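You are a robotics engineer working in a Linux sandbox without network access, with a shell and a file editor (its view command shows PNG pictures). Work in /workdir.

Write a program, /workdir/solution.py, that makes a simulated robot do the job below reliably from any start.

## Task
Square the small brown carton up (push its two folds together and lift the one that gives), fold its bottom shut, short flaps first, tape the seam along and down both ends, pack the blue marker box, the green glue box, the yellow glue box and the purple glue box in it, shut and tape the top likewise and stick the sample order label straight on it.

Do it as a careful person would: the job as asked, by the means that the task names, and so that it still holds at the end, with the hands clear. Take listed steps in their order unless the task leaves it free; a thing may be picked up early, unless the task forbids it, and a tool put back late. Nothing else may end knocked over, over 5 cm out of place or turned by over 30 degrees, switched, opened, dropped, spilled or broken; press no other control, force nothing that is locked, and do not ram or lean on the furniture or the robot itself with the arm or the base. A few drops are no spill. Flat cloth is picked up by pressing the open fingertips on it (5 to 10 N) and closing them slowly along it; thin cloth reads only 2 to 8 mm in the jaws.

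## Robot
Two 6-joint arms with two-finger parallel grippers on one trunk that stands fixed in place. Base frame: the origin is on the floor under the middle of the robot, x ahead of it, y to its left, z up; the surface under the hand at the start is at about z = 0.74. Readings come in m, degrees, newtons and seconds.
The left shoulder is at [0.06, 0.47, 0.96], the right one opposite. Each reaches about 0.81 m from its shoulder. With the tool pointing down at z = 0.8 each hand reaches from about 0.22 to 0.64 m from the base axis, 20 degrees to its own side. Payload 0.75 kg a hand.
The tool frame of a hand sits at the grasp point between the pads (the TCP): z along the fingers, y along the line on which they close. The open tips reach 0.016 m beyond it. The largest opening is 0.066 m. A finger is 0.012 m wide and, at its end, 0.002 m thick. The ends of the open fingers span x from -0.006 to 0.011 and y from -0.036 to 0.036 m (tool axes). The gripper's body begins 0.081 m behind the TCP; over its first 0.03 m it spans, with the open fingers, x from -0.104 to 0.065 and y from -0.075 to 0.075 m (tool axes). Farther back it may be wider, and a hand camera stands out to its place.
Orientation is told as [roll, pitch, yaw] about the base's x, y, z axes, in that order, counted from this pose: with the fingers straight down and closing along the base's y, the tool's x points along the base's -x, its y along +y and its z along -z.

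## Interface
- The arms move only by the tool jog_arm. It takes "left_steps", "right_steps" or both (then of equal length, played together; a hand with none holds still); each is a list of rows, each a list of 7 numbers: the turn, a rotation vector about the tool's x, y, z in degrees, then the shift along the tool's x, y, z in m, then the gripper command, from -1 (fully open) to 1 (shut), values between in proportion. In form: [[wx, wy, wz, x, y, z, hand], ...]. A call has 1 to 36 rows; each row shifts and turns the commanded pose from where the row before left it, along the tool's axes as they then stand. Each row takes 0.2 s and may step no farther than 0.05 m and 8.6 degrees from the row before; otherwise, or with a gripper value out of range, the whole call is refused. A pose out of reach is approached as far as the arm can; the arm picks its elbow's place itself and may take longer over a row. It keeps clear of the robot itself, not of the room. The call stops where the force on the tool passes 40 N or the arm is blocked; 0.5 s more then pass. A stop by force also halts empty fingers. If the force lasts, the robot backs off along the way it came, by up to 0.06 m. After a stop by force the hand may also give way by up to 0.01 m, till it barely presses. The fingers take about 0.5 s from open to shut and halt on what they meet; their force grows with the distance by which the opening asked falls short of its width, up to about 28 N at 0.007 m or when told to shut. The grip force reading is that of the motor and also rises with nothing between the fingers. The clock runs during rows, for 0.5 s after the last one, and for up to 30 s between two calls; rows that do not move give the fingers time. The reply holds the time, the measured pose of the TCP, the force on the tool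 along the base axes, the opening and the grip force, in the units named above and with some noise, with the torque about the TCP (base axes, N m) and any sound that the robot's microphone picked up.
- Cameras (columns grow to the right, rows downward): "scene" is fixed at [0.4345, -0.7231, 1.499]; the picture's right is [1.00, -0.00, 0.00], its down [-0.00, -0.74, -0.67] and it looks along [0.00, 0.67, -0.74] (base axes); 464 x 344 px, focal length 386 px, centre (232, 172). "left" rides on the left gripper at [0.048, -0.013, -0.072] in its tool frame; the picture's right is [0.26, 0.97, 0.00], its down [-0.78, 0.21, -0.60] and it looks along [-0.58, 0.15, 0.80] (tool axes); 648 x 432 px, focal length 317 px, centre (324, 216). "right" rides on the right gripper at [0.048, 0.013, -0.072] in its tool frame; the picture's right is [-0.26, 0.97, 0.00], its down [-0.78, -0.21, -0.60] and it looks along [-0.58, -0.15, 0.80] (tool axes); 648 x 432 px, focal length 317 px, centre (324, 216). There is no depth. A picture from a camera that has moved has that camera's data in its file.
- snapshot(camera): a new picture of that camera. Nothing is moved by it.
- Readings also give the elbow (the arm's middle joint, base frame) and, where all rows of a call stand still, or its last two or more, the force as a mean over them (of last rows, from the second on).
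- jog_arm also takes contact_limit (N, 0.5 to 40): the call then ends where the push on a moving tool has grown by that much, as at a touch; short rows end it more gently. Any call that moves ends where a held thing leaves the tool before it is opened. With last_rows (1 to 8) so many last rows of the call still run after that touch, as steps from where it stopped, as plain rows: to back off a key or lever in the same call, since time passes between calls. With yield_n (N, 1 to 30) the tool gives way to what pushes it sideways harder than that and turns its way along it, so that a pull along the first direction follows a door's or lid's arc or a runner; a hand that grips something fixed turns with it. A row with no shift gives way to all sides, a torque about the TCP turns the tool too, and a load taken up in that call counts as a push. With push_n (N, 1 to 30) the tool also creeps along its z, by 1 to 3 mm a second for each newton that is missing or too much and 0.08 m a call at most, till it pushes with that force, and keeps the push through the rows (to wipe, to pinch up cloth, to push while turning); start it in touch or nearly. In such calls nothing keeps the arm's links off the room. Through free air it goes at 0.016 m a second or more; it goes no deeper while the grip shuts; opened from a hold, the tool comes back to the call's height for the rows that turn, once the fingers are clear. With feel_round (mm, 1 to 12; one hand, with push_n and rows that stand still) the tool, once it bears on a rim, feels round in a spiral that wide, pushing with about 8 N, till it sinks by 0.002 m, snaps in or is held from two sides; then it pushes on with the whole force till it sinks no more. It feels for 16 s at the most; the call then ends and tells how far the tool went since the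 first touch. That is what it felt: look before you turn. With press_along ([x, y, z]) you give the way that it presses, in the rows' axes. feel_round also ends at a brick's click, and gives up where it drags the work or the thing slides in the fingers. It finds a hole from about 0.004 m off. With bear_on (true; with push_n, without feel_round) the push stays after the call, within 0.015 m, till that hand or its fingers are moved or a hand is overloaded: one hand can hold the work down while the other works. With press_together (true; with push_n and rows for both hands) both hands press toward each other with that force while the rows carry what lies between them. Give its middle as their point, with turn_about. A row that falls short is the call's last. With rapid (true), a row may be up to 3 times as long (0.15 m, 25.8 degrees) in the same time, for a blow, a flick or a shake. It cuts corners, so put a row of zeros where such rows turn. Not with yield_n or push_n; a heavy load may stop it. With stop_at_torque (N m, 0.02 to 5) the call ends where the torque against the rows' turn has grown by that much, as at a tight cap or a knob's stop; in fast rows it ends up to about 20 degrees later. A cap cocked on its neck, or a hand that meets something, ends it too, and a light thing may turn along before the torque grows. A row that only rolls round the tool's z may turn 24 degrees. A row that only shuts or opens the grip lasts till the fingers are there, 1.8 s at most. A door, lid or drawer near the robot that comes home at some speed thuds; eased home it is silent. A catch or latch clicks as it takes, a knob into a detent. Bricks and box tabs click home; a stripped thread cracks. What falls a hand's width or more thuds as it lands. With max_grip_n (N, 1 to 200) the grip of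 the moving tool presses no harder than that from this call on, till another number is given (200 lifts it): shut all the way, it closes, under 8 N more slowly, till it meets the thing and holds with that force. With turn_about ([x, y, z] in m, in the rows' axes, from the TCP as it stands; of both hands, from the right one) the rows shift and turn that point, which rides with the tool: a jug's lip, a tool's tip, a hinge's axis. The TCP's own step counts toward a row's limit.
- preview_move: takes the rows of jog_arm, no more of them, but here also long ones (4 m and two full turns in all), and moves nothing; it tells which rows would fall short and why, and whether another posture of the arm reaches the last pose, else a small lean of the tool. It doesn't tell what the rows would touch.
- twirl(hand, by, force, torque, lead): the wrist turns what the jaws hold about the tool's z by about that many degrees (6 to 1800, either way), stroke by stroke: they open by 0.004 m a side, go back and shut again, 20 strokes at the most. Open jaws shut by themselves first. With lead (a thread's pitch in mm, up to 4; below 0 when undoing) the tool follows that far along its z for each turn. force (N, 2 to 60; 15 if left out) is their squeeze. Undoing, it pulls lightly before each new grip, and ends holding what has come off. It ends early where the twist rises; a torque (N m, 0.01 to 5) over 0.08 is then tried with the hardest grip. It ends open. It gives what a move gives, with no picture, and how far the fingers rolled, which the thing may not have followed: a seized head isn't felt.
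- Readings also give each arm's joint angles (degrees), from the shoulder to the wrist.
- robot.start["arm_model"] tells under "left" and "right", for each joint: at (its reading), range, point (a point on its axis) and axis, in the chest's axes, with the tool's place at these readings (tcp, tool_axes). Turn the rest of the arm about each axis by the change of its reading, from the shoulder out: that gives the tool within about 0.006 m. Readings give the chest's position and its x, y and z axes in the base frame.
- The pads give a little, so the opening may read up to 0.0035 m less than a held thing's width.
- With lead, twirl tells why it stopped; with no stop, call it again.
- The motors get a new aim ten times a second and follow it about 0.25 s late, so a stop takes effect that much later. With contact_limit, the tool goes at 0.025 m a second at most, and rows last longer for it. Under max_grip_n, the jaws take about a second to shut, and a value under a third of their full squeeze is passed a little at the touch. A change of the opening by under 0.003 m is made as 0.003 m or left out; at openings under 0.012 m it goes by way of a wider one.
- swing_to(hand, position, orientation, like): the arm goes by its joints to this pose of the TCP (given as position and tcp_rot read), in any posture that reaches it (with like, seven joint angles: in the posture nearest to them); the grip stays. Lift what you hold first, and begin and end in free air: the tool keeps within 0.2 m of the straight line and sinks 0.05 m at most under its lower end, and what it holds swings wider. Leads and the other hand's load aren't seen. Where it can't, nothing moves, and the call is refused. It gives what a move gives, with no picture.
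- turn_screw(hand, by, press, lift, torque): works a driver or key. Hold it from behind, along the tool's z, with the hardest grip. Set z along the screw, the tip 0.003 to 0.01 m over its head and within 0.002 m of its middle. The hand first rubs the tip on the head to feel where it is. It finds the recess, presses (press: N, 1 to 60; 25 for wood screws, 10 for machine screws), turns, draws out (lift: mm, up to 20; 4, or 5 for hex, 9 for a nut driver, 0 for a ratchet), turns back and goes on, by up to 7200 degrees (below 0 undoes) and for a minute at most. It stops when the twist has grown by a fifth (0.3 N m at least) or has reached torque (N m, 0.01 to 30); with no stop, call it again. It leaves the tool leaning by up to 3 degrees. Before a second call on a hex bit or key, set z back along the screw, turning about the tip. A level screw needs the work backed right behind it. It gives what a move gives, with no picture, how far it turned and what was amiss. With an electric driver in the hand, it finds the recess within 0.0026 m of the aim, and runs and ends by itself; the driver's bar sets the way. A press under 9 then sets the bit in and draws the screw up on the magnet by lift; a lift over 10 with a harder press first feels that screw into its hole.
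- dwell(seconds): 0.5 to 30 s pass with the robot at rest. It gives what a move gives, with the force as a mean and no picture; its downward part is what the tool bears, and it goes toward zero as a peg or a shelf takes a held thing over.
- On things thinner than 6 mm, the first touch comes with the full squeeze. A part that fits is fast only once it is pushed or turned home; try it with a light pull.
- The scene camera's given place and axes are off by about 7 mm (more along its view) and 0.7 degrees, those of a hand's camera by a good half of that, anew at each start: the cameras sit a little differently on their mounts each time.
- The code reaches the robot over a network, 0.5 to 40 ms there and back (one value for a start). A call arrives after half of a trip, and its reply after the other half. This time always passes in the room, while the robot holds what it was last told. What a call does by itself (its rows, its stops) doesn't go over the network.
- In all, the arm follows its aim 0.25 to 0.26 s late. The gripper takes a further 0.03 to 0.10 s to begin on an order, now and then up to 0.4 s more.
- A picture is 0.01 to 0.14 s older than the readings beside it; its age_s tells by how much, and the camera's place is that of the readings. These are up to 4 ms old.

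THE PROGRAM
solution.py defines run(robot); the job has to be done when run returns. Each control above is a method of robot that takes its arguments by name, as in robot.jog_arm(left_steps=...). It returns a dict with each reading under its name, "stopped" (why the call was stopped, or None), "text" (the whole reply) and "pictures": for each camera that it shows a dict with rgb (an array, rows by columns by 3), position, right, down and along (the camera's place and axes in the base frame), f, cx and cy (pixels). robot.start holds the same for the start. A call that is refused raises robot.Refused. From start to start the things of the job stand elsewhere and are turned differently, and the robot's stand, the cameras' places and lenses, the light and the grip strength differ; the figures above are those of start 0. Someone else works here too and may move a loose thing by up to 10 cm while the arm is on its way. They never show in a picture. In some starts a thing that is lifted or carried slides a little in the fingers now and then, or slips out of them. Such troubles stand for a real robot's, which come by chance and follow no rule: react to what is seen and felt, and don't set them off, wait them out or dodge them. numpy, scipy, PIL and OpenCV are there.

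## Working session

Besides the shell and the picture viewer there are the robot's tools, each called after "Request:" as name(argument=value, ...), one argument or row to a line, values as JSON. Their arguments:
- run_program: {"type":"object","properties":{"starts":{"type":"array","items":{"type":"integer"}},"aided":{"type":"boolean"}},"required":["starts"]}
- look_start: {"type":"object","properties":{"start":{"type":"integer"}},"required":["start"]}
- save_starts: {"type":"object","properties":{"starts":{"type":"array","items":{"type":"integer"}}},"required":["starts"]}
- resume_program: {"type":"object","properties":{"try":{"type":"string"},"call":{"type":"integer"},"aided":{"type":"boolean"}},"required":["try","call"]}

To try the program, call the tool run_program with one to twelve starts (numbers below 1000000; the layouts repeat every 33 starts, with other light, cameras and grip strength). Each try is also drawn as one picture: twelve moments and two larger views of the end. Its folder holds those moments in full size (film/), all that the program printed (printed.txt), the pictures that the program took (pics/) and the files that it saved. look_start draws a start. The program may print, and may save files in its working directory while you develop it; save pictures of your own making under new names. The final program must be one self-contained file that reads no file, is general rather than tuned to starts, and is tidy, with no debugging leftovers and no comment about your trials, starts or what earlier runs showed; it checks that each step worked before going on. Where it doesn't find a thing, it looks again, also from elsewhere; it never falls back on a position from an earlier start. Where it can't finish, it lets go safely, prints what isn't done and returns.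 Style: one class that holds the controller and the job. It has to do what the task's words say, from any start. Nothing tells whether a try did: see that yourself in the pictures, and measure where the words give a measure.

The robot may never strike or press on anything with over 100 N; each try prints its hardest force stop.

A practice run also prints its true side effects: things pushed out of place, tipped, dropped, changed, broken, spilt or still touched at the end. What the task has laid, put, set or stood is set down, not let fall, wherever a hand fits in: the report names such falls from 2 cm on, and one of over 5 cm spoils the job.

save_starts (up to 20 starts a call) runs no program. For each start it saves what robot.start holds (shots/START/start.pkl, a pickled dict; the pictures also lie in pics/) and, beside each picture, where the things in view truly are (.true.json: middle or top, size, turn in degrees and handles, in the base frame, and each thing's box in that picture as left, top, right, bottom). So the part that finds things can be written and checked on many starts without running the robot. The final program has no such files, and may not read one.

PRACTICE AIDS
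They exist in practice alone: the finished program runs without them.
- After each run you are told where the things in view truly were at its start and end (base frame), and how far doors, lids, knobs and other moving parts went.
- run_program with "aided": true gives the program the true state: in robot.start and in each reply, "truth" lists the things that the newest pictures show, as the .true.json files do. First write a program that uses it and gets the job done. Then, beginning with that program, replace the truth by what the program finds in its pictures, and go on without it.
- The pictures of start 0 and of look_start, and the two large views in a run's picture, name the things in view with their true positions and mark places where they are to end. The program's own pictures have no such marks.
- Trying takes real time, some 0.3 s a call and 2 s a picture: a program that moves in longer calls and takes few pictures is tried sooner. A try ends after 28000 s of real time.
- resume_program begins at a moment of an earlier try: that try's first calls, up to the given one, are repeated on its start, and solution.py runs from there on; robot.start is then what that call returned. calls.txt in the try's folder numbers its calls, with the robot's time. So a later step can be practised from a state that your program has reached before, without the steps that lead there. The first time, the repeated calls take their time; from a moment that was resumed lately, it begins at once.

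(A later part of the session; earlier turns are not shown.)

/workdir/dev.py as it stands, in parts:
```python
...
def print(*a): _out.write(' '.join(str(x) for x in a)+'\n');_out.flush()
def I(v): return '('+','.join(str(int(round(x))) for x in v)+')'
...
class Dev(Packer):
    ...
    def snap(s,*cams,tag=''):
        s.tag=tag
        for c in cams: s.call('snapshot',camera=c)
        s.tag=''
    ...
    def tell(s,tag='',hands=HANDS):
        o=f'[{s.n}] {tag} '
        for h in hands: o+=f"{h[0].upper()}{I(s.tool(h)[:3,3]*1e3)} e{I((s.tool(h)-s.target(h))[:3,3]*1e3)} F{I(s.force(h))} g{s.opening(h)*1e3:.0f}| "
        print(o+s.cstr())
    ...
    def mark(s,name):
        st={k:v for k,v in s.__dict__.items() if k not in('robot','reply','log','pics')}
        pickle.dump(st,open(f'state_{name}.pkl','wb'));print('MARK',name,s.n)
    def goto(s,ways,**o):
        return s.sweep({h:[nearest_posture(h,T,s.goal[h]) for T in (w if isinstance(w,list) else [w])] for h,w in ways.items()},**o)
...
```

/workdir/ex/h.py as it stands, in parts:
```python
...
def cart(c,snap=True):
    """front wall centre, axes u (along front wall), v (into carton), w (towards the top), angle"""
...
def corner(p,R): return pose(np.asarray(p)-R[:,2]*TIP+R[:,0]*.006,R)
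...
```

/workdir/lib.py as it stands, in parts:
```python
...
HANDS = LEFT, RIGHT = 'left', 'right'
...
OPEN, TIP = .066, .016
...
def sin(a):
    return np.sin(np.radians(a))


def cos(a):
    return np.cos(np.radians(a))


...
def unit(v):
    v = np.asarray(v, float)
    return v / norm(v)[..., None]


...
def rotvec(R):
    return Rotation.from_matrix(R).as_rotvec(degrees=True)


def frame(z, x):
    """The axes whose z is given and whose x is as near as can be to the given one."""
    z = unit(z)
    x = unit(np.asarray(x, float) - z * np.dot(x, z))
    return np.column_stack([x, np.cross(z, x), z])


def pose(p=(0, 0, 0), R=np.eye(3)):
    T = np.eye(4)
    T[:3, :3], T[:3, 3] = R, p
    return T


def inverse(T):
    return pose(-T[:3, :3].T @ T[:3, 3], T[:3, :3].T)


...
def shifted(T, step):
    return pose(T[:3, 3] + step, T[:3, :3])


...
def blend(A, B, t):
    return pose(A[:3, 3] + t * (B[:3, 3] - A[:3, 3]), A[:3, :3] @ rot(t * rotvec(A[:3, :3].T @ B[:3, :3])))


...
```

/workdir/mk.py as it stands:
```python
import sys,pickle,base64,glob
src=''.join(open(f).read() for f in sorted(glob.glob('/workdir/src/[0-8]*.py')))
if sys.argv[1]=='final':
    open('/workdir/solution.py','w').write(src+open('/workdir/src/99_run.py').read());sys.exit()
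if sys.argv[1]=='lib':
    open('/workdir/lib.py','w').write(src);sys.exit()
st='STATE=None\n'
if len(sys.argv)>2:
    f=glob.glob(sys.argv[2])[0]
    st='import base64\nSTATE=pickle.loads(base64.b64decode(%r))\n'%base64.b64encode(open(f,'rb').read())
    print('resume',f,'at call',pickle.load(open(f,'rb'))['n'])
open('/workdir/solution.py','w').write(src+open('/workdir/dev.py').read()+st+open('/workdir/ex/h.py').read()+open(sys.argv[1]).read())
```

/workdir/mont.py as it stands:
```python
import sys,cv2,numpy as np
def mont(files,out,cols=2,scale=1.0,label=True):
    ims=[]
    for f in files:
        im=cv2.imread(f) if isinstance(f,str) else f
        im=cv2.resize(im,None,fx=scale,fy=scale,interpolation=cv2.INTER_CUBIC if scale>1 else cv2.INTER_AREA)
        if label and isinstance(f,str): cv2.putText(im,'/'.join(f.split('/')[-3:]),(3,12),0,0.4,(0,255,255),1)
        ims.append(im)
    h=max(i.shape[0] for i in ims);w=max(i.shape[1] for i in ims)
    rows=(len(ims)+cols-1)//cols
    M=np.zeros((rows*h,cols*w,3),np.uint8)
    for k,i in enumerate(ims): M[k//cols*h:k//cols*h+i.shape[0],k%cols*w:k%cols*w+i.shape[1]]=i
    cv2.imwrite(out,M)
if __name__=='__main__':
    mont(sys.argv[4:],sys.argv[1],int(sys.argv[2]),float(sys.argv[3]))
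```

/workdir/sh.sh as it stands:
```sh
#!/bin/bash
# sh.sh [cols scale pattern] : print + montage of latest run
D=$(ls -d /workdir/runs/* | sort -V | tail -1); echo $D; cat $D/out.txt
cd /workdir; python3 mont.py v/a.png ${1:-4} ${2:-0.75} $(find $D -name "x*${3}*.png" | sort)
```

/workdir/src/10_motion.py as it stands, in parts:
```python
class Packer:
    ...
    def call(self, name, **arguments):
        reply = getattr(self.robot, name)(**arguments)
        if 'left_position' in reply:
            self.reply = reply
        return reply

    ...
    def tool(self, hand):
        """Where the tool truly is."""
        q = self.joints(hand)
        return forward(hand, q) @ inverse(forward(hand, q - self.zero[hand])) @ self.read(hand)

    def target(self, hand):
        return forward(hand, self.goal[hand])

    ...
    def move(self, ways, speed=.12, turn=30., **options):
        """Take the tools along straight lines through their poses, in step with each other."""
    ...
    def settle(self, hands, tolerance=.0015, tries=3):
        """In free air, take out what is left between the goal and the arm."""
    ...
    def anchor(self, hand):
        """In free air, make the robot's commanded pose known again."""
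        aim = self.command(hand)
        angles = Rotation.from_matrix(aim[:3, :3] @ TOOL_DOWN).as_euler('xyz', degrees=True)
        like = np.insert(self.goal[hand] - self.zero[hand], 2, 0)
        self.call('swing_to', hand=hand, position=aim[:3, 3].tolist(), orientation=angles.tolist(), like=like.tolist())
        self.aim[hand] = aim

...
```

Request:
run_program(
  starts=[26],
  aided=true,
)

```text
start 26: the program ran to its end; ended at 72 s after 40 calls; force stops 1, the hardest at 46 N; side effects: none; picture: runs/026_start26/film.png
truly, at the start (base frame, m): small brown carton middle [0.478, -0.049, 0.742], turned -84.0 degrees; blue marker box middle [0.68, 0.209, 0.76], turned -24.0 degrees; small brown carton inside top [0.433, -0.054, 0.828], turned -84.0 degrees; green glue box middle [0.718, 0.331, 0.761], turned 36.0 degrees; yellow glue box middle [0.544, 0.165, 0.754], turned -94.0 degrees; purple glue box middle [0.562, 0.355, 0.754], turned -4.0 degrees; sample order label middle [0.636, -0.388, 0.815], turned -79.0 degrees; small brown carton left bottom flap middle [0.385, -0.024, 0.749], turned to 0.0 degrees (shut 90.0, open 0.0); small brown carton front bottom flap middle [0.385, -0.059, 0.742], turned to 0.0 degrees (shut 90.0, open 0.0); small brown carton back bottom flap middle [0.402, -0.228, 0.752], turned to 0.0 degrees (shut 90.0, open 0.0); small brown carton left wall middle [0.474, -0.015, 0.749], turned to 2.0 degrees (shut 90.0, open 0.0); small brown carton back wall middle [0.496, -0.218, 0.752], turned to 178.0 degrees (shut 90.0, open 0.0); small brown carton left top flap middle [0.564, -0.005, 0.749], turned to 0.0 degrees (shut 90.0, open 0.0); small brown carton front top flap middle [0.571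, -0.04, 0.742], turned to 0.0 degrees (shut 90.0, open 0.0); small brown carton back top flap middle [0.589, -0.209, 0.752], turned to 0.0 degrees (shut 90.0, open 0.0)
truly, at the end (base frame, m): blue marker box middle [0.68, 0.209, 0.76], turned -24.0 degrees; green glue box middle [0.718, 0.331, 0.761], turned 36.0 degrees; yellow glue box middle [0.399, 0.435, 0.754], turned 119.0 degrees; purple glue box middle [0.562, 0.355, 0.754], turned -4.0 degrees; sample order label middle [0.636, -0.388, 0.815], turned -79.0 degrees; small brown carton right wall middle [0.516, -0.239, 0.828], turned to 86.8 degrees (shut 90.0, open 0.0); small brown carton right bottom flap middle [0.426, -0.251, 0.828], turned to 0.1 degrees (shut 90.0, open 0.0); small brown carton left wall middle [0.485, 0.002, 0.829], turned to 86.8 degrees (shut 90.0, open 0.0); small brown carton back wall middle [0.501, -0.123, 0.915], turned to 93.2 degrees (shut 90.0, open 0.0); small brown carton right top flap middle [0.605, -0.228, 0.828], turned to 0.0 degrees (shut 90.0, open 0.0); small brown carton left bottom flap middle [0.396, -0.009, 0.829], turned to 0.2 degrees (shut 90.0, open 0.0); small brown carton back bottom flap middle [0.408, -0.135, 0.915], turned to 0.2 degrees (shut 90.0, open 0.0); small brown carton left top flap middle [0.574, 0.014, 0.829], turned to 0.0 degrees (shut 90.0, open 0.0); small brown carton back top flap middle [0.594, -0.111, 0.915], turned to 0.2 degrees (shut 90.0, open 0.0); label feeder middle [0.661, -0.383, 0.777], turned -79.0 degrees; blue tape gun middle [0.534, -0.532, 0.769], turned 2.0 degrees
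truly, parts that move: small brown carton left bottom flap turns from 90 (shut) to 0 (open) degrees: 0 at the start, 0 to 0.2 on the way, 0.2 at the end; small brown carton front bottom flap turns from 90 (shut) to 0 (open) degrees: 0 at the start, 0 to 1 on the way, 0.5 at the end; small brown carton back bottom flap turns from 90 (shut) to 0 (open) degrees: 0 at the start, 0 to 0.2 on the way, 0.2 at the end; small brown carton left wall turns from 90 (shut) to 0 (open) degrees: 2 at the start, 2 to 132.1 on the way, 86.8 at the end; small brown carton back wall turns from 90 (shut) to 0 (open) degrees: 178 at the start, 47.9 to 178 on the way, 93.2 at the end; small brown carton left top flap turns from 90 (shut) to 0 (open) degrees: 0 at the start, 0 to 0 on the way, 0 at the end; small brown carton front top flap turns from 90 (shut) to 0 (open) degrees: 0 at the start, 0 to 0.1 on the way, 0.1 at the end; small brown carton back top flap turns from 90 (shut) to 0 (open) degrees: 0 at the start, 0 to 0.2 on the way, 0.2 at the end
```

```bash
cd /workdir && ./sh.sh 4 0.8 ''
```

```text
/workdir/runs/026_start26
[8] grip L(544,167,759) e(0,2,-3) F(2,0,6) g52| B(478,-49,742) y-84 t0 LW2 
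[16] near L(464,85,759) e(0,-1,1) F(-6,5,1) g66| R(507,-353,758) e(-2,0,-2) F(-1,-1,1) g66| B(478,-49,742) y-84 t0 LW2 
[17] down 0.0065 L(464,85,758) e(-1,0,0) F(-1,0,2) g66| R(508,-353,760) e(0,0,0) F(1,1,-2) g66| B(478,-49,742) y-84 t0 LW2 
[19] push L(466,78,757) e(1,1,0) F(-4,6,3) g66| R(511,-345,761) e(4,-8,1) F(0,-6,3) g66| B(478,-51,742) y-84 t0 LW2 
[20] el 4 over 0.016 D 405 L(467,80,757) e(1,2,-1) F(-5,7,4) g66| R(508,-344,780) e(1,-11,-4) F(6,-6,-3) g66| B(479,-49,748) y-84 t3 LW2 
[21] el 9 over 0.022 D 403 L(467,81,756) e(2,3,-1) F(-4,8,5) g66| R(509,-339,812) e(3,-14,-3) F(1,-8,-2) g66| B(479,-49,747) y-84 t3 LW14 
[22] el 12 over 0.027 D 395 L(467,81,756) e(2,3,-1) F(-4,8,6) g66| R(510,-328,833) e(5,-10,0) F(3,-8,-1) g66| B(480,-49,742) y-84 t0 LW28 
[23] el 14 over 0.034 D 391 L(467,81,756) e(2,3,-1) F(-4,7,6) g66| R(509,-321,846) e(5,-13,1) F(0,-9,0) g66| B(480,-49,742) y-84 t0 LW33 
[27] open L(467,91,757) e(3,4,0) F(-2,7,6) g66| R(498,-206,922) e(4,-2,9) F(-4,-5,7) g66| B(479,-46,745) y-85 t2 LW81 
[29] left off L(448,246,955) e(0,-1,-1) F(0,-1,-4) g66| R(498,-205,922) e(4,-1,9) F(-4,-5,9) g66| LW80 
MARK hooked 29
[31] over L(463,94,994) e(0,0,2) F(-6,4,-3) g66| R(484,-102,904) e(1,3,6) F(-3,-2,0) g66| LW116 
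[32] touch L(463,94,916) e(-1,0,3) F(0,0,9) g66| R(484,-103,900) e(1,2,3) F(-3,-2,1) g66| LW116 
[34] 130 L(461,124,890) e(1,1,-1) F(5,-4,1) g66| R(484,-103,899) e(1,2,2) F(-3,-1,1) g66| LW132 
STOP 35 stopped in row 23 (left hand): the force on the tool passed its limit at 46 N (the readings are from after the stop); the commanded pose is now the measured one
[36] flat L(451,182,792) e(0,0,0) F(0,-1,-3) g66| R(505,-305,976) e(0,0,0) F(2,0,1) g66| LW128 
MARK flat 36
[38] free L(469,43,1008) e(0,-1,18) F(-8,7,-4) g66| R(505,-305,976) e(0,0,0) F(1,0,0) g66| LW87 
[40] later L(468,43,1008) e(0,-2,18) F(-4,4,0) g66| R(505,-305,976) e(-1,0,-1) F(1,0,0) g66| LW87 
MARK square 40
```

```bash
cd /workdir
cat >> ex/h.py <<'E'
HL,HW=.1233,.0883
def box(c,snap=True):
    """carton frame: centre of tube, x along the front wall, z bottom->top"""
    o,u,v,w,th=cart(c,snap)
    T={t['name'][19:]:t for t in c.reply['truth'] if t['name'].startswith('small brown carton')}
    W={n:np.array(T[n+' wall']['centre']) for n in('left','right','back') if n+' wall' in T}
    v=np.cross(w,u)*-1
    if 'back' in W and '' in T: p=(W['back']+o)/2
    elif 'left' in W and 'right' in W: p=(W['left']+W['right'])/2
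    else:
        e=u*cos(th)+v*sin(th)
        p=o+.0868*e if '' in T else W['back']-.0868*e if 'back' in W else W['left']+.1215*u if 'left' in W else W['right']-.1215*u
    return pose(p,frame(w,u)),th
def clamp(C,off,e,over,g=35):
    """both hands on the end walls; off, e in carton axes"""
    out={}
    for h,s in((LEFT,-1),(RIGHT,1)):
        s=s*np.sign(-C[1,0]);e_=unit(e)
        R=frame(-s*X*cos(g)-e_*sin(g),-e_*cos(g)+s*X*sin(g))
        out[h]=C@corner(s*(HL-over)*X+np.array(off),R)
    return out
def seq(ways): return {h:[w[h] for w in ways] for h in ways[0]}
E
cat > ex/b1.py <<'E'
def job(c):
    C,th=box(c);print(C,th)
    up=C[:3,:3].T@Z;near=C[:3,:3].T@-X;up[0]=near[0]=0
    e=unit(up)*cos(60)+unit(near)*sin(60);off=unit(up)*.02
    g=lambda C,o:clamp(C,off,e,o)
    c.goto(g(shifted(C,.1*Z),-.05));c.move(g(C,-.02),speed=.15);c.settle(HANDS);c.tell('beside')
    c.move(g(C,.008),speed=.04);c.tell('squeeze');c.snap('scene')
    E=pose([.45,0,.74+.137],frame(-Z,-Y))
    mid=[blend(C,E,t) for t in np.linspace(0,1,7)]
    for k,M in enumerate(mid):
        M[2,3]=.74+.137*abs(M[2,2])+.0883*abs(M[2,1])+.02
    c.move(g(mid[0],.008),speed=.05);c.snap('scene');c.tell('lifted')
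    c.move(seq([g(M,.008) for M in mid[1:4]]),speed=.08,turn=20);c.snap('scene');c.tell('half')
    c.move(seq([g(M,.008) for M in mid[4:]]),speed=.08,turn=20);c.snap('scene');c.tell('rolled');print(box(c,0))
    c.move(g(E,.008),speed=.03);c.tell('down');c.move(g(E,-.03),speed=.05);c.move(g(shifted(E,.1*Z),-.06));print(box(c));c.tell('free');c.mark('standing')
E
python3 mk.py ex/b1.py 'runs/026*/state_square.pkl'
```

```text
resume runs/026_start26/state_square.pkl at call 40
```

Request:
resume_program(
  try="runs/026_start26",
  call=40,
  aided=true,
)

```text
start 26: the program ran to its end; ended at 94 s after 16 calls; force stops 1, the hardest at 46 N; side effects: none; picture: runs/027_start26/film.png
truly, at the start (base frame, m): small brown carton middle [0.478, -0.049, 0.742], turned -84.0 degrees; blue marker box middle [0.68, 0.209, 0.76], turned -24.0 degrees; small brown carton inside top [0.433, -0.054, 0.828], turned -84.0 degrees; green glue box middle [0.718, 0.331, 0.761], turned 36.0 degrees; yellow glue box middle [0.544, 0.165, 0.754], turned -94.0 degrees; purple glue box middle [0.562, 0.355, 0.754], turned -4.0 degrees; sample order label middle [0.636, -0.388, 0.815], turned -79.0 degrees; small brown carton left bottom flap middle [0.385, -0.024, 0.749], turned to 0.0 degrees (shut 90.0, open 0.0); small brown carton front bottom flap middle [0.385, -0.059, 0.742], turned to 0.0 degrees (shut 90.0, open 0.0); small brown carton back bottom flap middle [0.402, -0.228, 0.752], turned to 0.0 degrees (shut 90.0, open 0.0); small brown carton left wall middle [0.474, -0.015, 0.749], turned to 2.0 degrees (shut 90.0, open 0.0); small brown carton back wall middle [0.496, -0.218, 0.752], turned to 178.0 degrees (shut 90.0, open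 0.0); small brown carton left top flap middle [0.564, -0.005, 0.749], turned to 0.0 degrees (shut 90.0, open 0.0); small brown carton front top flap middle [0.571, -0.04, 0.742], turned to 0.0 degrees (shut 90.0, open 0.0); small brown carton back top flap middle [0.589, -0.209, 0.752], turned to 0.0 degrees (shut 90.0, open 0.0)
truly, at the end (base frame, m): small brown carton middle [0.473, -0.018, 0.742], turned -90.0 degrees; blue marker box middle [0.68, 0.209, 0.76], turned -24.0 degrees; small brown carton inside top [0.428, -0.018, 0.828], turned -90.0 degrees; green glue box middle [0.718, 0.331, 0.761], turned 36.0 degrees; yellow glue box middle [0.399, 0.435, 0.754], turned 119.0 degrees; purple glue box middle [0.562, 0.355, 0.754], turned -4.0 degrees; sample order label middle [0.636, -0.388, 0.815], turned -79.0 degrees; small brown carton back wall middle [0.473, -0.141, 0.862], turned to 136.9 degrees (shut 90.0, open 0.0); small brown carton back bottom flap middle [0.379, -0.142, 0.862], turned to 0.2 degrees (shut 90.0, open 0.0); small brown carton back top flap middle [0.567, -0.141, 0.862], turned to 0.2 degrees (shut 90.0, open 0.0); small brown carton right bottom flap middle [0.383, -0.201, 0.8], turned to 0.1 degrees (shut 90.0, open 0.0); small brown carton left wall middle [0.473, 0.042, 0.803], turned to 43.1 degrees (shut 90.0, open 0.0); small brown carton left top flap middle [0.563, 0.042, 0.803], turned to 0.0 degrees (shut 90.0, open 0.0); small brown carton left bottom flap middle [0.383, 0.042, 0.803], turned to 0.2 degrees (shut 90.0, open 0.0); small brown carton front bottom flap middle [0.379, -0.018, 0.742], turned to 0.5 degrees (shut 90.0, open 0.0); small brown carton front top flap middle [0.567, -0.017, 0.743], turned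 to 1.0 degrees (shut 90.0, open 0.0)
truly, parts that move: small brown carton left bottom flap turns from 90 (shut) to 0 (open) degrees: 0 at the start, 0 to 0.2 on the way, 0.2 at the end; small brown carton front bottom flap turns from 90 (shut) to 0 (open) degrees: 0 at the start, 0 to 1 on the way, 0.5 at the end; small brown carton back bottom flap turns from 90 (shut) to 0 (open) degrees: 0 at the start, 0 to 0.2 on the way, 0.2 at the end; small brown carton left wall turns from 90 (shut) to 0 (open) degrees: 2 at the start, 2 to 132.1 on the way, 43.1 at the end; small brown carton back wall turns from 90 (shut) to 0 (open) degrees: 178 at the start, 47.9 to 178 on the way, 136.9 at the end; small brown carton left top flap turns from 90 (shut) to 0 (open) degrees: 0 at the start, 0 to 0 on the way, 0 at the end; small brown carton front top flap turns from 90 (shut) to 0 (open) degrees: 0 at the start, 0 to 1.1 on the way, 1 at the end; small brown carton back top flap turns from 90 (shut) to 0 (open) degrees: 0 at the start, 0 to 0.2 on the way, 0.2 at the end
```

```bash
cd /workdir && ./sh.sh 4 0.8 ''
```

```text
/workdir/runs/027_start26
[[ 0.13   0.     0.991  0.5  ]
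 [-0.991 -0.     0.13  -0.118]
 [ 0.    -1.    -0.     0.829]
 [ 0.     0.     0.     1.   ]] 86.8
[44] beside L(476,39,852) e(0,-1,1) F(1,0,2) g66| R(518,-277,850) e(0,1,-1) F(-3,1,3) g66| B(500,-114,742) y-83 t0 LW87 
[45] squeeze L(487,17,856) e(7,6,6) F(-5,11,5) g66| R(520,-259,850) e(6,-10,-1) F(5,-8,-2) g66| B(506,-122,742) y-83 t0 LW89 
[48] lifted L(487,18,866) e(7,7,-4) F(3,2,-6) g66| R(518,-259,866) e(4,-9,-5) F(5,-7,-4) g66| B(505,-121,754) y-83 t2 LW88 
[50] half L(481,72,954) e(1,-1,13) F(-4,1,0) g66| R(497,-190,932) e(0,1,-2) F(-4,-3,1) g66| B(477,-30,742) y-90 t0 LW80 
[52] rolled L(475,131,917) e(3,-1,16) F(-6,2,1) g66| R(472,-131,900) e(0,1,-1) F(-6,-2,2) g66| B(473,-21,742) y-90 t0 LW46 
(array([[ 0.   , -0.   ,  1.   ,  0.473],
       [-1.   , -0.   , -0.   , -0.08 ],
       [ 0.   , -1.   , -0.   ,  0.805],
       [ 0.   ,  0.   ,  0.   ,  1.   ]]), 46.4)
[53] down L(475,131,896) e(2,-1,15) F(-1,1,2) g66| R(471,-131,879) e(-1,1,-1) F(1,0,2) g66| B(473,-17,742) y-90 t0 LW37 
(array([[ 0.   , -0.   ,  1.   ,  0.473],
       [-1.   , -0.   , -0.   , -0.079],
       [ 0.   , -1.   , -0.   ,  0.802],
       [ 0.   ,  0.   ,  0.   ,  1.   ]]), 43.1)
[56] free L(473,199,991) e(1,-1,10) F(1,-1,-3) g66| R(473,-199,976) e(1,1,-5) F(0,1,-4) g66| B(473,-18,742) y-90 t0 LW43 
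MARK standing 56
```

```bash
cd /workdir && cat > ex/b1.py <<'E'
def job(c):
    c.anchor(LEFT);c.anchor(RIGHT)
    C,th=box(c)
    up=C[:3,:3].T@Z;near=C[:3,:3].T@-X;up[0]=near[0]=0
    e=unit(up)*cos(60)+unit(near)*sin(60);off=unit(up)*.0
    g=lambda C,o:clamp(C,off,e,o)
    c.goto(g(shifted(C,.1*Z),-.05));c.move(g(C,-.02),speed=.15);c.settle(HANDS);c.tell('beside')
    c.move(g(C,.008),speed=.04);c.tell('squeeze');c.snap('scene')
    E=pose([.45,0,.74+.137],frame(-Z,-Y))
    mid=[blend(C,E,t) for t in np.linspace(0,1,7)]
    for k,M in enumerate(mid):
        M[2,3]=.74+.137*abs(M[2,2])+.0883*abs(M[2,1])+.02
    for M in mid:
        c.move(g(M,.008),speed=.06,turn=15);B,th=box(c);c.tell('roll');print('     ',I((inverse(M)@B)[:3,3]*1e3),I(rotvec((inverse(M)@B)[:3,:3])))
    c.move(g(E,.008),speed=.03);c.tell('down');c.move(g(E,-.03),speed=.05);c.move(g(shifted(E,.1*Z),-.06));print(box(c));c.tell('free');c.mark('standing')
E
python3 mk.py ex/b1.py 'runs/026*/state_square.pkl'
```

```text
resume runs/026_start26/state_square.pkl at call 40
```

Request:
resume_program(
  try="runs/026_start26",
  call=40,
  aided=true,
)

```text
start 26: the program ran to its end; ended at 100 s after 25 calls; force stops 0; side effects: none; picture: runs/028_start26/film.png
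truly, at the start (base frame, m): small brown carton middle [0.478, -0.049, 0.742], turned -84.0 degrees; blue marker box middle [0.68, 0.209, 0.76], turned -24.0 degrees; small brown carton inside top [0.433, -0.054, 0.828], turned -84.0 degrees; green glue box middle [0.718, 0.331, 0.761], turned 36.0 degrees; yellow glue box middle [0.544, 0.165, 0.754], turned -94.0 degrees; purple glue box middle [0.562, 0.355, 0.754], turned -4.0 degrees; sample order label middle [0.636, -0.388, 0.815], turned -79.0 degrees; small brown carton left bottom flap middle [0.385, -0.024, 0.749], turned to 0.0 degrees (shut 90.0, open 0.0); small brown carton front bottom flap middle [0.385, -0.059, 0.742], turned to 0.0 degrees (shut 90.0, open 0.0); small brown carton back bottom flap middle [0.402, -0.228, 0.752], turned to 0.0 degrees (shut 90.0, open 0.0); small brown carton left wall middle [0.474, -0.015, 0.749], turned to 2.0 degrees (shut 90.0, open 0.0); small brown carton back wall middle [0.496, -0.218, 0.752], turned to 178.0 degrees (shut 90.0, open 0.0); small brown carton left top flap middle [0.564, -0.005, 0.749], turned to 0.0 degrees (shut 90.0, open 0.0); small brown carton front top flap middle [0.571, -0.04, 0.742], turned to 0.0 degrees (shut 90.0, open 0.0); small brown carton back top flap middle [0.589, -0.209, 0.752], turned to 0.0 degrees (shut 90.0, open 0.0)
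truly, at the end (base frame, m): blue marker box middle [0.68, 0.209, 0.76], turned -24.0 degrees; green glue box middle [0.718, 0.331, 0.761], turned 36.0 degrees; yellow glue box middle [0.399, 0.435, 0.754], turned 119.0 degrees; purple glue box middle [0.562, 0.355, 0.754], turned -4.0 degrees; sample order label middle [0.636, -0.388, 0.815], turned -79.0 degrees; small brown carton back wall middle [0.473, -0.112, 0.915], turned to 88.1 degrees (shut 90.0, open 0.0); small brown carton back bottom flap middle [0.379, -0.114, 0.915], turned to 0.2 degrees (shut 90.0, open 0.0); small brown carton right wall middle [0.475, -0.237, 0.829], turned to 91.9 degrees (shut 90.0, open 0.0); small brown carton back top flap middle [0.567, -0.111, 0.915], turned to 0.2 degrees (shut 90.0, open 0.0); small brown carton right bottom flap middle [0.385, -0.239, 0.829], turned to 0.1 degrees (shut 90.0, open 0.0); small brown carton left wall middle [0.471, 0.006, 0.829], turned to 91.9 degrees (shut 90.0, open 0.0); small brown carton left bottom flap middle [0.381, 0.005, 0.829], turned to 0.2 degrees (shut 90.0, open 0.0); small brown carton left top flap middle [0.561, 0.008, 0.829], turned to 0.1 degrees (shut 90.0, open 0.0); small brown carton front bottom flap middle [0.379, -0.12, 0.742], turned to 0.5 degrees (shut 90.0, open 0.0); small brown carton front top flap middle [0.567, -0.117, 0.742], turned to 0.3 degrees (shut 90.0, open 0.0); label feeder middle [0.661, -0.383, 0.777], turned -79.0 degrees
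truly, parts that move: small brown carton left bottom flap turns from 90 (shut) to 0 (open) degrees: 0 at the start, 0 to 0.2 on the way, 0.2 at the end; small brown carton front bottom flap turns from 90 (shut) to 0 (open) degrees: 0 at the start, 0 to 0.5 on the way, 0.5 at the end; small brown carton back bottom flap turns from 90 (shut) to 0 (open) degrees: 0 at the start, 0 to 0.2 on the way, 0.2 at the end; small brown carton left wall turns from 90 (shut) to 0 (open) degrees: 2 at the start, 2 to 135 on the way, 91.9 at the end; small brown carton back wall turns from 90 (shut) to 0 (open) degrees: 178 at the start, 45 to 178 on the way, 88.1 at the end; small brown carton left top flap turns from 90 (shut) to 0 (open) degrees: 0 at the start, 0 to 0.1 on the way, 0.1 at the end; small brown carton front top flap turns from 90 (shut) to 0 (open) degrees: 0 at the start, 0 to 0.3 on the way, 0.3 at the end; small brown carton back top flap turns from 90 (shut) to 0 (open) degrees: 0 at the start, 0 to 0.2 on the way, 0.2 at the end
```

```bash
cd /workdir && ./sh.sh 4 0.8 ''
```

```text
/workdir/runs/028_start26
[45] beside L(475,39,832) e(-1,-1,1) F(-3,2,3) g66| R(517,-277,830) e(-1,0,0) F(-4,0,2) g66| LW87 
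[46] squeeze L(484,17,832) e(4,5,1) F(-5,12,5) g66| R(519,-260,830) e(5,-10,0) F(5,-6,-3) g66| LW90 
[49] roll L(483,18,842) e(3,7,-8) F(3,1,-4) g66| R(518,-258,847) e(4,-8,-3) F(4,-6,-5) g66| LW86 
      (3,11,4) (0,1,-4)
[51] roll L(479,38,877) e(4,7,-8) F(2,2,-3) g66| R(509,-238,880) e(5,-8,-2) F(1,-7,-4) g66| LW90 
      (4,48,22) (15,1,-1)
[53] roll L(474,59,904) e(5,7,-8) F(0,6,-4) g66| R(498,-219,903) e(5,-9,-2) F(2,-7,-3) g66| LW93 
      (8,57,52) (30,1,-1)
[55] roll L(469,79,918) e(4,7,-9) F(0,5,-4) g66| R(487,-200,918) e(5,-9,-2) F(-1,-6,-1) g66| LW97 
      (15,51,77) (45,1,-1)
[57] roll L(462,92,930) e(0,0,0) F(-5,2,0) g66| R(473,-173,924) e(1,-2,0) F(-5,-1,1) g66| LW101 
      (21,31,92) (60,2,-1)
[59] roll L(462,115,927) e(5,3,6) F(-3,4,3) g66| R(465,-154,920) e(3,-3,2) F(-3,-3,3) g66| LW109 
      (28,-2,95) (75,1,-1)
[61] roll L(455,134,903) e(3,2,2) F(-4,3,2) g66| R(454,-134,900) e(2,-2,0) F(-6,-4,1) g66| LW131 
      (56,-23,89) (90,-1,-1)
[62] down L(456,134,893) e(4,3,13) F(-5,8,13) g64| R(454,-133,891) e(2,-1,10) F(-5,-7,13) g64| LW135 
(array([[ 0.02 ,  0.   ,  1.   ,  0.473],
       [-1.   , -0.   ,  0.02 , -0.115],
       [ 0.   , -1.   , -0.   ,  0.829],
       [ 0.   ,  0.   ,  0.   ,  1.   ]]), 91.9)
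[65] free L(453,199,977) e(1,-1,-3) F(1,0,-3) g66| R(452,-200,979) e(0,0,-1) F(1,0,-2) g66| LW92 
MARK standing 65
```

```bash
cd /workdir && cat > ex/b2.py <<'E'
def job(c):
    c.anchor(LEFT);c.anchor(RIGHT)
    first=1
    for g_,gap,over in ((0,OPEN,.008),(0,0,.008),(10,OPEN,.008),(-8,OPEN,.008),(35,OPEN,.016)):
        C,th=box(c)
        up=C[:3,:3].T@Z;up[0]=0;up=unit(up)
        g=lambda C,o:clamp(C,up*.03,up,o-(.012*sin(g_) if g_<0 else 0),g_)
        c.gap={LEFT:gap,RIGHT:gap}
        if first: c.goto(g(shifted(C,.1*Z),-.05));first=0
        c.move(g(C,-.02),speed=.15);c.settle(HANDS)
        c.move(g(C,over),speed=.04);c.tell(f'squeeze {g_} {gap}')
        M=shifted(C,.04*Z);c.move(g(M,over),speed=.04);B,th=box(c);c.tell('lift');print('     ',I((inverse(M)@B)[:3,3]*1e3),I(rotvec((inverse(M)@B)[:3,:3])))
        c.call('dwell',seconds=4);B,th=box(c);print('     ',I((inverse(M)@B)[:3,3]*1e3),I(rotvec((inverse(M)@B)[:3,:3])))
        c.move(g(shifted(M,(C[2,3]-B[2,3])*Z),over),speed=.04);c.move(g(C,-.02),speed=.05)
E
python3 mk.py ex/b2.py 'runs/026*/state_square.pkl'
```

```text
resume runs/026_start26/state_square.pkl at call 40
```

Request:
resume_program(
  try="runs/026_start26",
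  call=40,
  aided=true,
)

```text
start 26: the program ran to its end; ended at 142 s after 51 calls; force stops 0; side effects: none; picture: runs/029_start26/film.png
truly, at the start (base frame, m): small brown carton middle [0.478, -0.049, 0.742], turned -84.0 degrees; blue marker box middle [0.68, 0.209, 0.76], turned -24.0 degrees; small brown carton inside top [0.433, -0.054, 0.828], turned -84.0 degrees; green glue box middle [0.718, 0.331, 0.761], turned 36.0 degrees; yellow glue box middle [0.544, 0.165, 0.754], turned -94.0 degrees; purple glue box middle [0.562, 0.355, 0.754], turned -4.0 degrees; sample order label middle [0.636, -0.388, 0.815], turned -79.0 degrees; small brown carton left bottom flap middle [0.385, -0.024, 0.749], turned to 0.0 degrees (shut 90.0, open 0.0); small brown carton front bottom flap middle [0.385, -0.059, 0.742], turned to 0.0 degrees (shut 90.0, open 0.0); small brown carton back bottom flap middle [0.402, -0.228, 0.752], turned to 0.0 degrees (shut 90.0, open 0.0); small brown carton left wall middle [0.474, -0.015, 0.749], turned to 2.0 degrees (shut 90.0, open 0.0); small brown carton back wall middle [0.496, -0.218, 0.752], turned to 178.0 degrees (shut 90.0, open 0.0); small brown carton left top flap middle [0.564, -0.005, 0.749], turned to 0.0 degrees (shut 90.0, open 0.0); small brown carton front top flap middle [0.571, -0.04, 0.742], turned to 0.0 degrees (shut 90.0, open 0.0); small brown carton back top flap middle [0.589, -0.209, 0.752], turned to 0.0 degrees (shut 90.0, open 0.0)
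truly, at the end (base frame, m): small brown carton middle [0.516, -0.044, 0.742], turned -87.0 degrees; blue marker box middle [0.68, 0.209, 0.76], turned -24.0 degrees; green glue box middle [0.718, 0.331, 0.761], turned 36.0 degrees; yellow glue box middle [0.399, 0.435, 0.754], turned 119.0 degrees; purple glue box middle [0.562, 0.355, 0.754], turned -4.0 degrees; sample order label middle [0.636, -0.388, 0.815], turned -79.0 degrees; small brown carton left wall middle [0.512, 0.032, 0.816], turned to 57.1 degrees (shut 90.0, open 0.0); small brown carton right wall middle [0.525, -0.211, 0.814], turned to 57.1 degrees (shut 90.0, open 0.0); small brown carton left bottom flap middle [0.423, 0.027, 0.816], turned to 0.2 degrees (shut 90.0, open 0.0); small brown carton left top flap middle [0.602, 0.036, 0.816], turned to 0.0 degrees (shut 90.0, open 0.0); small brown carton right bottom flap middle [0.435, -0.216, 0.814], turned to 0.1 degrees (shut 90.0, open 0.0); small brown carton right top flap middle [0.615, -0.206, 0.814], turned to 0.0 degrees (shut 90.0, open 0.0); small brown carton back wall middle [0.521, -0.136, 0.888], turned to 122.9 degrees (shut 90.0, open 0.0); small brown carton front bottom flap middle [0.423, -0.049, 0.742], turned to 0.5 degrees (shut 90.0, open 0.0); small brown carton front top flap middle [0.61, -0.039, 0.742], turned to 0.9 degrees (shut 90.0, open 0.0); small brown carton back bottom flap middle [0.427, -0.141, 0.888], turned to 0.2 degrees (shut 90.0, open 0.0)
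truly, parts that move: small brown carton left bottom flap turns from 90 (shut) to 0 (open) degrees: 0 at the start, 0 to 0.2 on the way, 0.2 at the end; small brown carton front bottom flap turns from 90 (shut) to 0 (open) degrees: 0 at the start, 0 to 0.5 on the way, 0.5 at the end; small brown carton back bottom flap turns from 90 (shut) to 0 (open) degrees: 0 at the start, 0 to 0.2 on the way, 0.2 at the end; small brown carton left wall turns from 90 (shut) to 0 (open) degrees: 2 at the start, 2 to 89.1 on the way, 57.1 at the end; small brown carton back wall turns from 90 (shut) to 0 (open) degrees: 178 at the start, 91 to 178 on the way, 122.9 at the end; small brown carton left top flap turns from 90 (shut) to 0 (open) degrees: 0 at the start, 0 to 0 on the way, 0 at the end; small brown carton front top flap turns from 90 (shut) to 0 (open) degrees: 0 at the start, 0 to 1 on the way, 0.9 at the end; small brown carton back top flap turns from 90 (shut) to 0 (open) degrees: 0 at the start, 0 to 0.2 on the way, 0.2 at the end
```

```bash
cd /workdir && ./sh.sh 4 0.8 ''
```

```text
/workdir/runs/029_start26
[46] squeeze 0 0.066 L(490,20,853) e(6,8,1) F(-8,17,5) g66| R(522,-263,852) e(5,-14,-1) F(7,-14,-2) g66| LW87 
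[48] lift L(488,21,880) e(5,9,-13) F(4,7,-6) g66| R(523,-261,888) e(5,-12,-5) F(6,-10,-5) g66| LW88 
      (4,9,5) (0,1,-2)
      (4,9,5) (-1,1,-2)
[56] squeeze 0 0 L(495,16,852) e(7,8,0) F(-6,14,7) g16| R(525,-265,851) e(5,-13,-2) F(8,-11,-4) g0| LW89 
[58] lift L(493,18,879) e(5,9,-14) F(4,5,-5) g0| R(524,-263,889) e(4,-11,-3) F(6,-9,-4) g0| LW86 
      (3,8,12) (0,4,-3)
      (3,7,12) (-1,4,-3)
[66] squeeze 10 0.066 L(512,14,861) e(7,8,6) F(-7,14,5) g66| R(525,-269,854) e(3,-11,-2) F(5,-12,-4) g66| B(519,-116,742) y-88 t0 LW83 
[68] lift L(510,15,884) e(5,9,-11) F(5,5,-5) g66| R(525,-267,892) e(3,-10,-3) F(6,-8,-4) g66| B(511,-112,772) y-87 t5 LW78 
      (-2,11,3) (-3,0,-4)
      (-2,10,3) (-3,0,-4)
[75] squeeze -8 0.066 L(517,22,850) e(10,13,2) F(-8,18,6) g66| R(527,-264,849) e(5,-16,1) F(6,-15,-4) g66| B(523,-110,742) y-88 t0 LW82 
[77] lift L(515,23,875) e(9,14,-14) F(6,9,-6) g66| R(528,-263,886) e(5,-15,-3) F(6,-14,-4) g66| B(521,-113,771) y-88 t3 LW82 
      (1,10,7) (-1,1,-3)
      (1,8,7) (-1,1,-3)
[85] squeeze 35 0.066 L(514,6,869) e(2,2,7) F(-5,6,3) g66| R(526,-245,863) e(1,-2,1) F(-5,-2,2) g66| B(517,-84,768) y-87 t13 LW55 
[87] lift L(513,6,898) e(1,2,-4) F(0,2,-2) g66| R(525,-245,899) e(0,-1,-3) F(0,-1,-4) g66| B(515,-74,771) y-87 t14 LW54 
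      (-15,16,-1) (0,0,-14)
      (-16,16,-1) (0,0,-14)
```

```bash
cd /workdir && cat > ex/b2.py <<'E'
def job(c):
    c.anchor(LEFT);c.anchor(RIGHT)
    first=1
    for g_,over in ((0,.008),(12,.008),(22,.010),(35,.014)):
        C,th=box(c)
        up=C[:3,:3].T@Z;near=C[:3,:3].T@-X;up[0]=near[0]=0
        e=unit(up)*cos(60)+unit(near)*sin(60);off=unit(up)*.02
        g=lambda C,o:clamp(C,off,e,o,g_)
        if first: c.goto(g(shifted(C,.1*Z),-.05));first=0
        c.move(g(C,-.02),speed=.15);c.settle(HANDS)
        c.move(g(C,over),speed=.04);c.tell(f'squeeze {g_}')
        M=shifted(C,.03*Z);c.move(g(M,over),speed=.04);s=''
        for o in np.arange(over,-.006,-.002):
            c.move(g(M,o),speed=.02,hold=3);B,th=box(c)
            ey=((c.tool(LEFT)-c.target(LEFT))-(c.tool(RIGHT)-c.target(RIGHT)))[1,3]
            s+=f' {o*1e3:.0f}:e{ey*1e3:.0f},z{(B[2,3]-C[2,3])*1e3:.0f},{th:.0f}'
            if B[2,3]-C[2,3]<.003: break
        print(s)
        c.move(g(C,o),speed=.04);c.move(g(C,-.02),speed=.05)
E
python3 mk.py ex/b2.py 'runs/026*/state_square.pkl'
```

```text
resume runs/026_start26/state_square.pkl at call 40
```

Request:
resume_program(
  try="runs/026_start26",
  call=40,
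  aided=true,
)

```text
start 26: the program ran to its end; ended at 151 s after 84 calls; force stops 0; side effects: none; picture: runs/030_start26/film.png
truly, at the start (base frame, m): small brown carton middle [0.478, -0.049, 0.742], turned -84.0 degrees; blue marker box middle [0.68, 0.209, 0.76], turned -24.0 degrees; small brown carton inside top [0.433, -0.054, 0.828], turned -84.0 degrees; green glue box middle [0.718, 0.331, 0.761], turned 36.0 degrees; yellow glue box middle [0.544, 0.165, 0.754], turned -94.0 degrees; purple glue box middle [0.562, 0.355, 0.754], turned -4.0 degrees; sample order label middle [0.636, -0.388, 0.815], turned -79.0 degrees; small brown carton left bottom flap middle [0.385, -0.024, 0.749], turned to 0.0 degrees (shut 90.0, open 0.0); small brown carton front bottom flap middle [0.385, -0.059, 0.742], turned to 0.0 degrees (shut 90.0, open 0.0); small brown carton back bottom flap middle [0.402, -0.228, 0.752], turned to 0.0 degrees (shut 90.0, open 0.0); small brown carton left wall middle [0.474, -0.015, 0.749], turned to 2.0 degrees (shut 90.0, open 0.0); small brown carton back wall middle [0.496, -0.218, 0.752], turned to 178.0 degrees (shut 90.0, open 0.0); small brown carton left top flap middle [0.564, -0.005, 0.749], turned to 0.0 degrees (shut 90.0, open 0.0); small brown carton front top flap middle [0.571, -0.04, 0.742], turned to 0.0 degrees (shut 90.0, open 0.0); small brown carton back top flap middle [0.589, -0.209, 0.752], turned to 0.0 degrees (shut 90.0, open 0.0)
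truly, at the end (base frame, m): small brown carton middle [0.521, -0.129, 0.742], turned -84.0 degrees; blue marker box middle [0.68, 0.209, 0.76], turned -24.0 degrees; green glue box middle [0.718, 0.331, 0.761], turned 36.0 degrees; yellow glue box middle [0.399, 0.435, 0.754], turned 119.0 degrees; purple glue box middle [0.562, 0.355, 0.754], turned -4.0 degrees; sample order label middle [0.636, -0.388, 0.815], turned -79.0 degrees; small brown carton right wall middle [0.534, -0.255, 0.829], turned to 87.0 degrees (shut 90.0, open 0.0); small brown carton left wall middle [0.508, -0.013, 0.829], turned to 87.0 degrees (shut 90.0, open 0.0); small brown carton left bottom flap middle [0.419, -0.022, 0.829], turned to 0.2 degrees (shut 90.0, open 0.0); small brown carton right bottom flap middle [0.444, -0.264, 0.828], turned to 0.1 degrees (shut 90.0, open 0.0); small brown carton right top flap middle [0.623, -0.246, 0.828], turned to 0.0 degrees (shut 90.0, open 0.0); small brown carton left top flap middle [0.598, -0.003, 0.829], turned to 0.0 degrees (shut 90.0, open 0.0); small brown carton back wall middle [0.521, -0.138, 0.915], turned to 93.0 degrees (shut 90.0, open 0.0); label feeder middle [0.661, -0.383, 0.777], turned -79.0 degrees; small brown carton back bottom flap middle [0.428, -0.148, 0.915], turned to 0.2 degrees (shut 90.0, open 0.0); small brown carton back top flap middle [0.615, -0.129, 0.915], turned to 0.2 degrees (shut 90.0, open 0.0)
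truly, parts that move: small brown carton left bottom flap turns from 90 (shut) to 0 (open) degrees: 0 at the start, 0 to 0.2 on the way, 0.2 at the end; small brown carton front bottom flap turns from 90 (shut) to 0 (open) degrees: 0 at the start, 0 to 1.3 on the way, 1.2 at the end; small brown carton back bottom flap turns from 90 (shut) to 0 (open) degrees: 0 at the start, 0 to 0.2 on the way, 0.2 at the end; small brown carton left wall turns from 90 (shut) to 0 (open) degrees: 2 at the start, 2 to 89.7 on the way, 87 at the end; small brown carton back wall turns from 90 (shut) to 0 (open) degrees: 178 at the start, 90.3 to 178 on the way, 93 at the end; small brown carton left top flap turns from 90 (shut) to 0 (open) degrees: 0 at the start, 0 to 0 on the way, 0 at the end; small brown carton front top flap turns from 90 (shut) to 0 (open) degrees: 0 at the start, 0 to 0.1 on the way, 0.1 at the end; small brown carton back top flap turns from 90 (shut) to 0 (open) degrees: 0 at the start, 0 to 0.2 on the way, 0.2 at the end
```

```bash
cd /workdir && ./sh.sh 4 0.8 ''
```

```text
/workdir/runs/030_start26
[50] squeeze 0 L(494,19,847) e(5,7,1) F(-8,14,5) g66| R(528,-262,844) e(6,-14,-2) F(6,-11,-3) g66| LW90 
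 8:e20,z23,86 6:e16,z24,87 4:e12,z22,87 2:e8,z4,88 0:e5,z0,90
[67] squeeze 12 L(503,14,855) e(8,7,7) F(-8,14,6) g66| R(530,-268,848) e(6,-12,0) F(6,-12,-4) g66| LW90 
 8:e18,z20,86 6:e14,z20,86 4:e10,z22,86 2:e6,z6,87 0:e3,z0,89
[86] squeeze 22 L(502,8,855) e(8,7,6) F(-8,17,6) g66| R(532,-273,849) e(8,-14,0) F(6,-12,-2) g66| LW90 
 10:e21,z20,86 8:e17,z20,87 6:e13,z22,87 4:e9,z23,87 2:e5,z8,87 0:e2,z0,89
[105] squeeze 35 L(509,4,857) e(10,10,6) F(-6,16,6) g66| R(535,-274,852) e(9,-19,1) F(5,-12,-2) g66| LW90 
 14:e26,z14,83 12:e22,z14,83 10:e18,z15,83 8:e14,z15,83 6:e10,z15,83 4:e6,z15,83 2:e3,z10,86 0:e2,z0,89
```

```bash
cd /workdir
cat > ex/b1.py <<'E'
def job(c):
    c.anchor(LEFT);c.anchor(RIGHT)
    C,th=box(c)
    up=C[:3,:3].T@Z;near=C[:3,:3].T@-X;up[0]=near[0]=0
    e=unit(up)*cos(70)+unit(near)*sin(70);off=unit(up)*.01;OV=.013
    g=lambda C,o:clamp(C,off,e,o,25)
    c.goto(g(shifted(C,.1*Z),-.05));c.move(g(C,-.02),speed=.15);c.settle(HANDS);c.tell('beside')
    c.move(g(C,OV),speed=.04);c.tell('squeeze');c.snap('scene')
    E=pose([.45,0,.74+.137],frame(-Z,-Y))
    mid=[blend(C,E,t) for t in np.linspace(0,1,10)]
    for k,M in enumerate(mid):
        M[2,3]=.74+.137*abs(M[2,2])+.0883*abs(M[2,1])+.04
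    for M in mid:
        c.move(g(M,OV),speed=.05,turn=12);B,th=box(c);c.tell('roll');print('     ',I((inverse(M)@B)[:3,3]*1e3),I(rotvec((inverse(M)@B)[:3,:3])),[I(rotvec(c.target(h)[:3,:3].T@c.tool(h)[:3,:3])) for h in HANDS])
        if B[2,3]<M[2,3]-.04: return
    c.move(g(shifted(E,.01*Z),OV),speed=.03);c.tell('down');c.move(g(E,-.03),speed=.05);c.move(g(shifted(E,.1*Z),-.06));print(box(c));c.tell('free');c.mark('standing')
E
python3 mk.py ex/b1.py 'runs/026*/state_square.pkl'
```

```text
resume runs/026_start26/state_square.pkl at call 40
```

Request:
resume_program(
  try="runs/026_start26",
  call=40,
  aided=true,
)

```text
start 26: the program ran to its end; ended at 92 s after 14 calls; force stops 0; side effects: sample carton right is still touched; sample carton left is still touched; picture: runs/031_start26/film.png
truly, at the start (base frame, m): small brown carton middle [0.478, -0.049, 0.742], turned -84.0 degrees; blue marker box middle [0.68, 0.209, 0.76], turned -24.0 degrees; small brown carton inside top [0.433, -0.054, 0.828], turned -84.0 degrees; green glue box middle [0.718, 0.331, 0.761], turned 36.0 degrees; yellow glue box middle [0.544, 0.165, 0.754], turned -94.0 degrees; purple glue box middle [0.562, 0.355, 0.754], turned -4.0 degrees; sample order label middle [0.636, -0.388, 0.815], turned -79.0 degrees; small brown carton left bottom flap middle [0.385, -0.024, 0.749], turned to 0.0 degrees (shut 90.0, open 0.0); small brown carton front bottom flap middle [0.385, -0.059, 0.742], turned to 0.0 degrees (shut 90.0, open 0.0); small brown carton back bottom flap middle [0.402, -0.228, 0.752], turned to 0.0 degrees (shut 90.0, open 0.0); small brown carton left wall middle [0.474, -0.015, 0.749], turned to 2.0 degrees (shut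 90.0, open 0.0); small brown carton back wall middle [0.496, -0.218, 0.752], turned to 178.0 degrees (shut 90.0, open 0.0); small brown carton left top flap middle [0.564, -0.005, 0.749], turned to 0.0 degrees (shut 90.0, open 0.0); small brown carton front top flap middle [0.571, -0.04, 0.742], turned to 0.0 degrees (shut 90.0, open 0.0); small brown carton back top flap middle [0.589, -0.209, 0.752], turned to 0.0 degrees (shut 90.0, open 0.0)
truly, at the end (base frame, m): small brown carton middle [0.477, -0.087, 0.783], turned -82.0 degrees; blue marker box middle [0.68, 0.209, 0.76], turned -24.0 degrees; green glue box middle [0.718, 0.331, 0.761], turned 36.0 degrees; yellow glue box middle [0.399, 0.435, 0.754], turned 119.0 degrees; purple glue box middle [0.562, 0.355, 0.754], turned -4.0 degrees; small brown carton right wall middle [0.494, -0.206, 0.91], turned to 66.3 degrees (shut 90.0, open 0.0); small brown carton right top flap middle [0.583, -0.192, 0.91], turned to 0.0 degrees (shut 90.0, open 0.0); small brown carton left wall middle [0.46, 0.021, 0.829], turned to 66.3 degrees (shut 90.0, open 0.0); small brown carton right bottom flap middle [0.405, -0.219, 0.909], turned to 0.1 degrees (shut 90.0, open 0.0); small brown carton left top flap middle [0.549, 0.035, 0.829], turned to 0.1 degrees (shut 90.0, open 0.0); small brown carton back wall middle [0.477, -0.097, 0.956], turned to 113.7 degrees (shut 90.0, open 0.0); small brown carton left bottom flap middle [0.372, 0.008, 0.828], turned to 0.2 degrees (shut 90.0, open 0.0); small brown carton back top flap middle [0.57, -0.083, 0.956], turned to 0.3 degrees (shut 90.0, open 0.0); small brown carton back bottom flap middle [0.385, -0.111, 0.955], turned to 0.2 degrees (shut 90.0, open 0.0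); small brown carton front top flap middle [0.57, -0.073, 0.784], turned to 1.1 degrees (shut 90.0, open 0.0); small brown carton front bottom flap middle [0.384, -0.101, 0.783], turned to 0.8 degrees (shut 90.0, open 0.0)
truly, parts that move: small brown carton left bottom flap turns from 90 (shut) to 0 (open) degrees: 0 at the start, 0 to 0.2 on the way, 0.2 at the end; small brown carton front bottom flap turns from 90 (shut) to 0 (open) degrees: 0 at the start, 0 to 0.8 on the way, 0.8 at the end; small brown carton back bottom flap turns from 90 (shut) to 0 (open) degrees: 0 at the start, 0 to 0.2 on the way, 0.2 at the end; small brown carton left wall turns from 90 (shut) to 0 (open) degrees: 2 at the start, 2 to 90 on the way, 66.3 at the end; small brown carton back wall turns from 90 (shut) to 0 (open) degrees: 178 at the start, 90 to 178 on the way, 113.7 at the end; small brown carton left top flap turns from 90 (shut) to 0 (open) degrees: 0 at the start, 0 to 0.1 on the way, 0.1 at the end; small brown carton front top flap turns from 90 (shut) to 0 (open) degrees: 0 at the start, 0 to 1.1 on the way, 1.1 at the end; small brown carton back top flap turns from 90 (shut) to 0 (open) degrees: 0 at the start, 0 to 0.3 on the way, 0.3 at the end
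```

```bash
cd /workdir && ./sh.sh 4 0.8 ''
```

```text
/workdir/runs/031_start26
[46] beside L(478,41,840) e(0,0,1) F(-1,2,3) g66| R(519,-277,838) e(-1,0,0) F(-4,0,3) g66| LW87 
[47] squeeze L(492,18,840) e(10,11,1) F(-8,18,7) g66| R(524,-261,837) e(9,-16,-2) F(6,-14,-3) g66| LW90 
[50] roll L(491,20,864) e(8,12,-15) F(3,6,-6) g66| R(523,-259,876) e(7,-14,-3) F(5,-9,-3) g66| LW86 
      (3,8,8) (-1,1,-3) ['(1,2,-1)', '(0,2,1)']
[52] roll L(488,33,890) e(7,12,-13) F(3,6,-6) g66| R(516,-247,896) e(6,-15,-4) F(3,-10,-3) g66| LW87 
      (4,6,8) (0,1,-3) ['(1,2,-1)', '(0,2,1)']
[54] roll L(480,39,916) e(2,5,-7) F(2,0,-4) g66| R(506,-222,916) e(1,-3,-2) F(0,-2,-3) g66| B(477,-87,783) y-82 t20 LW66 
      (-1,42,2) (21,1,-21) ['(0,1,0)', '(0,0,0)']
```

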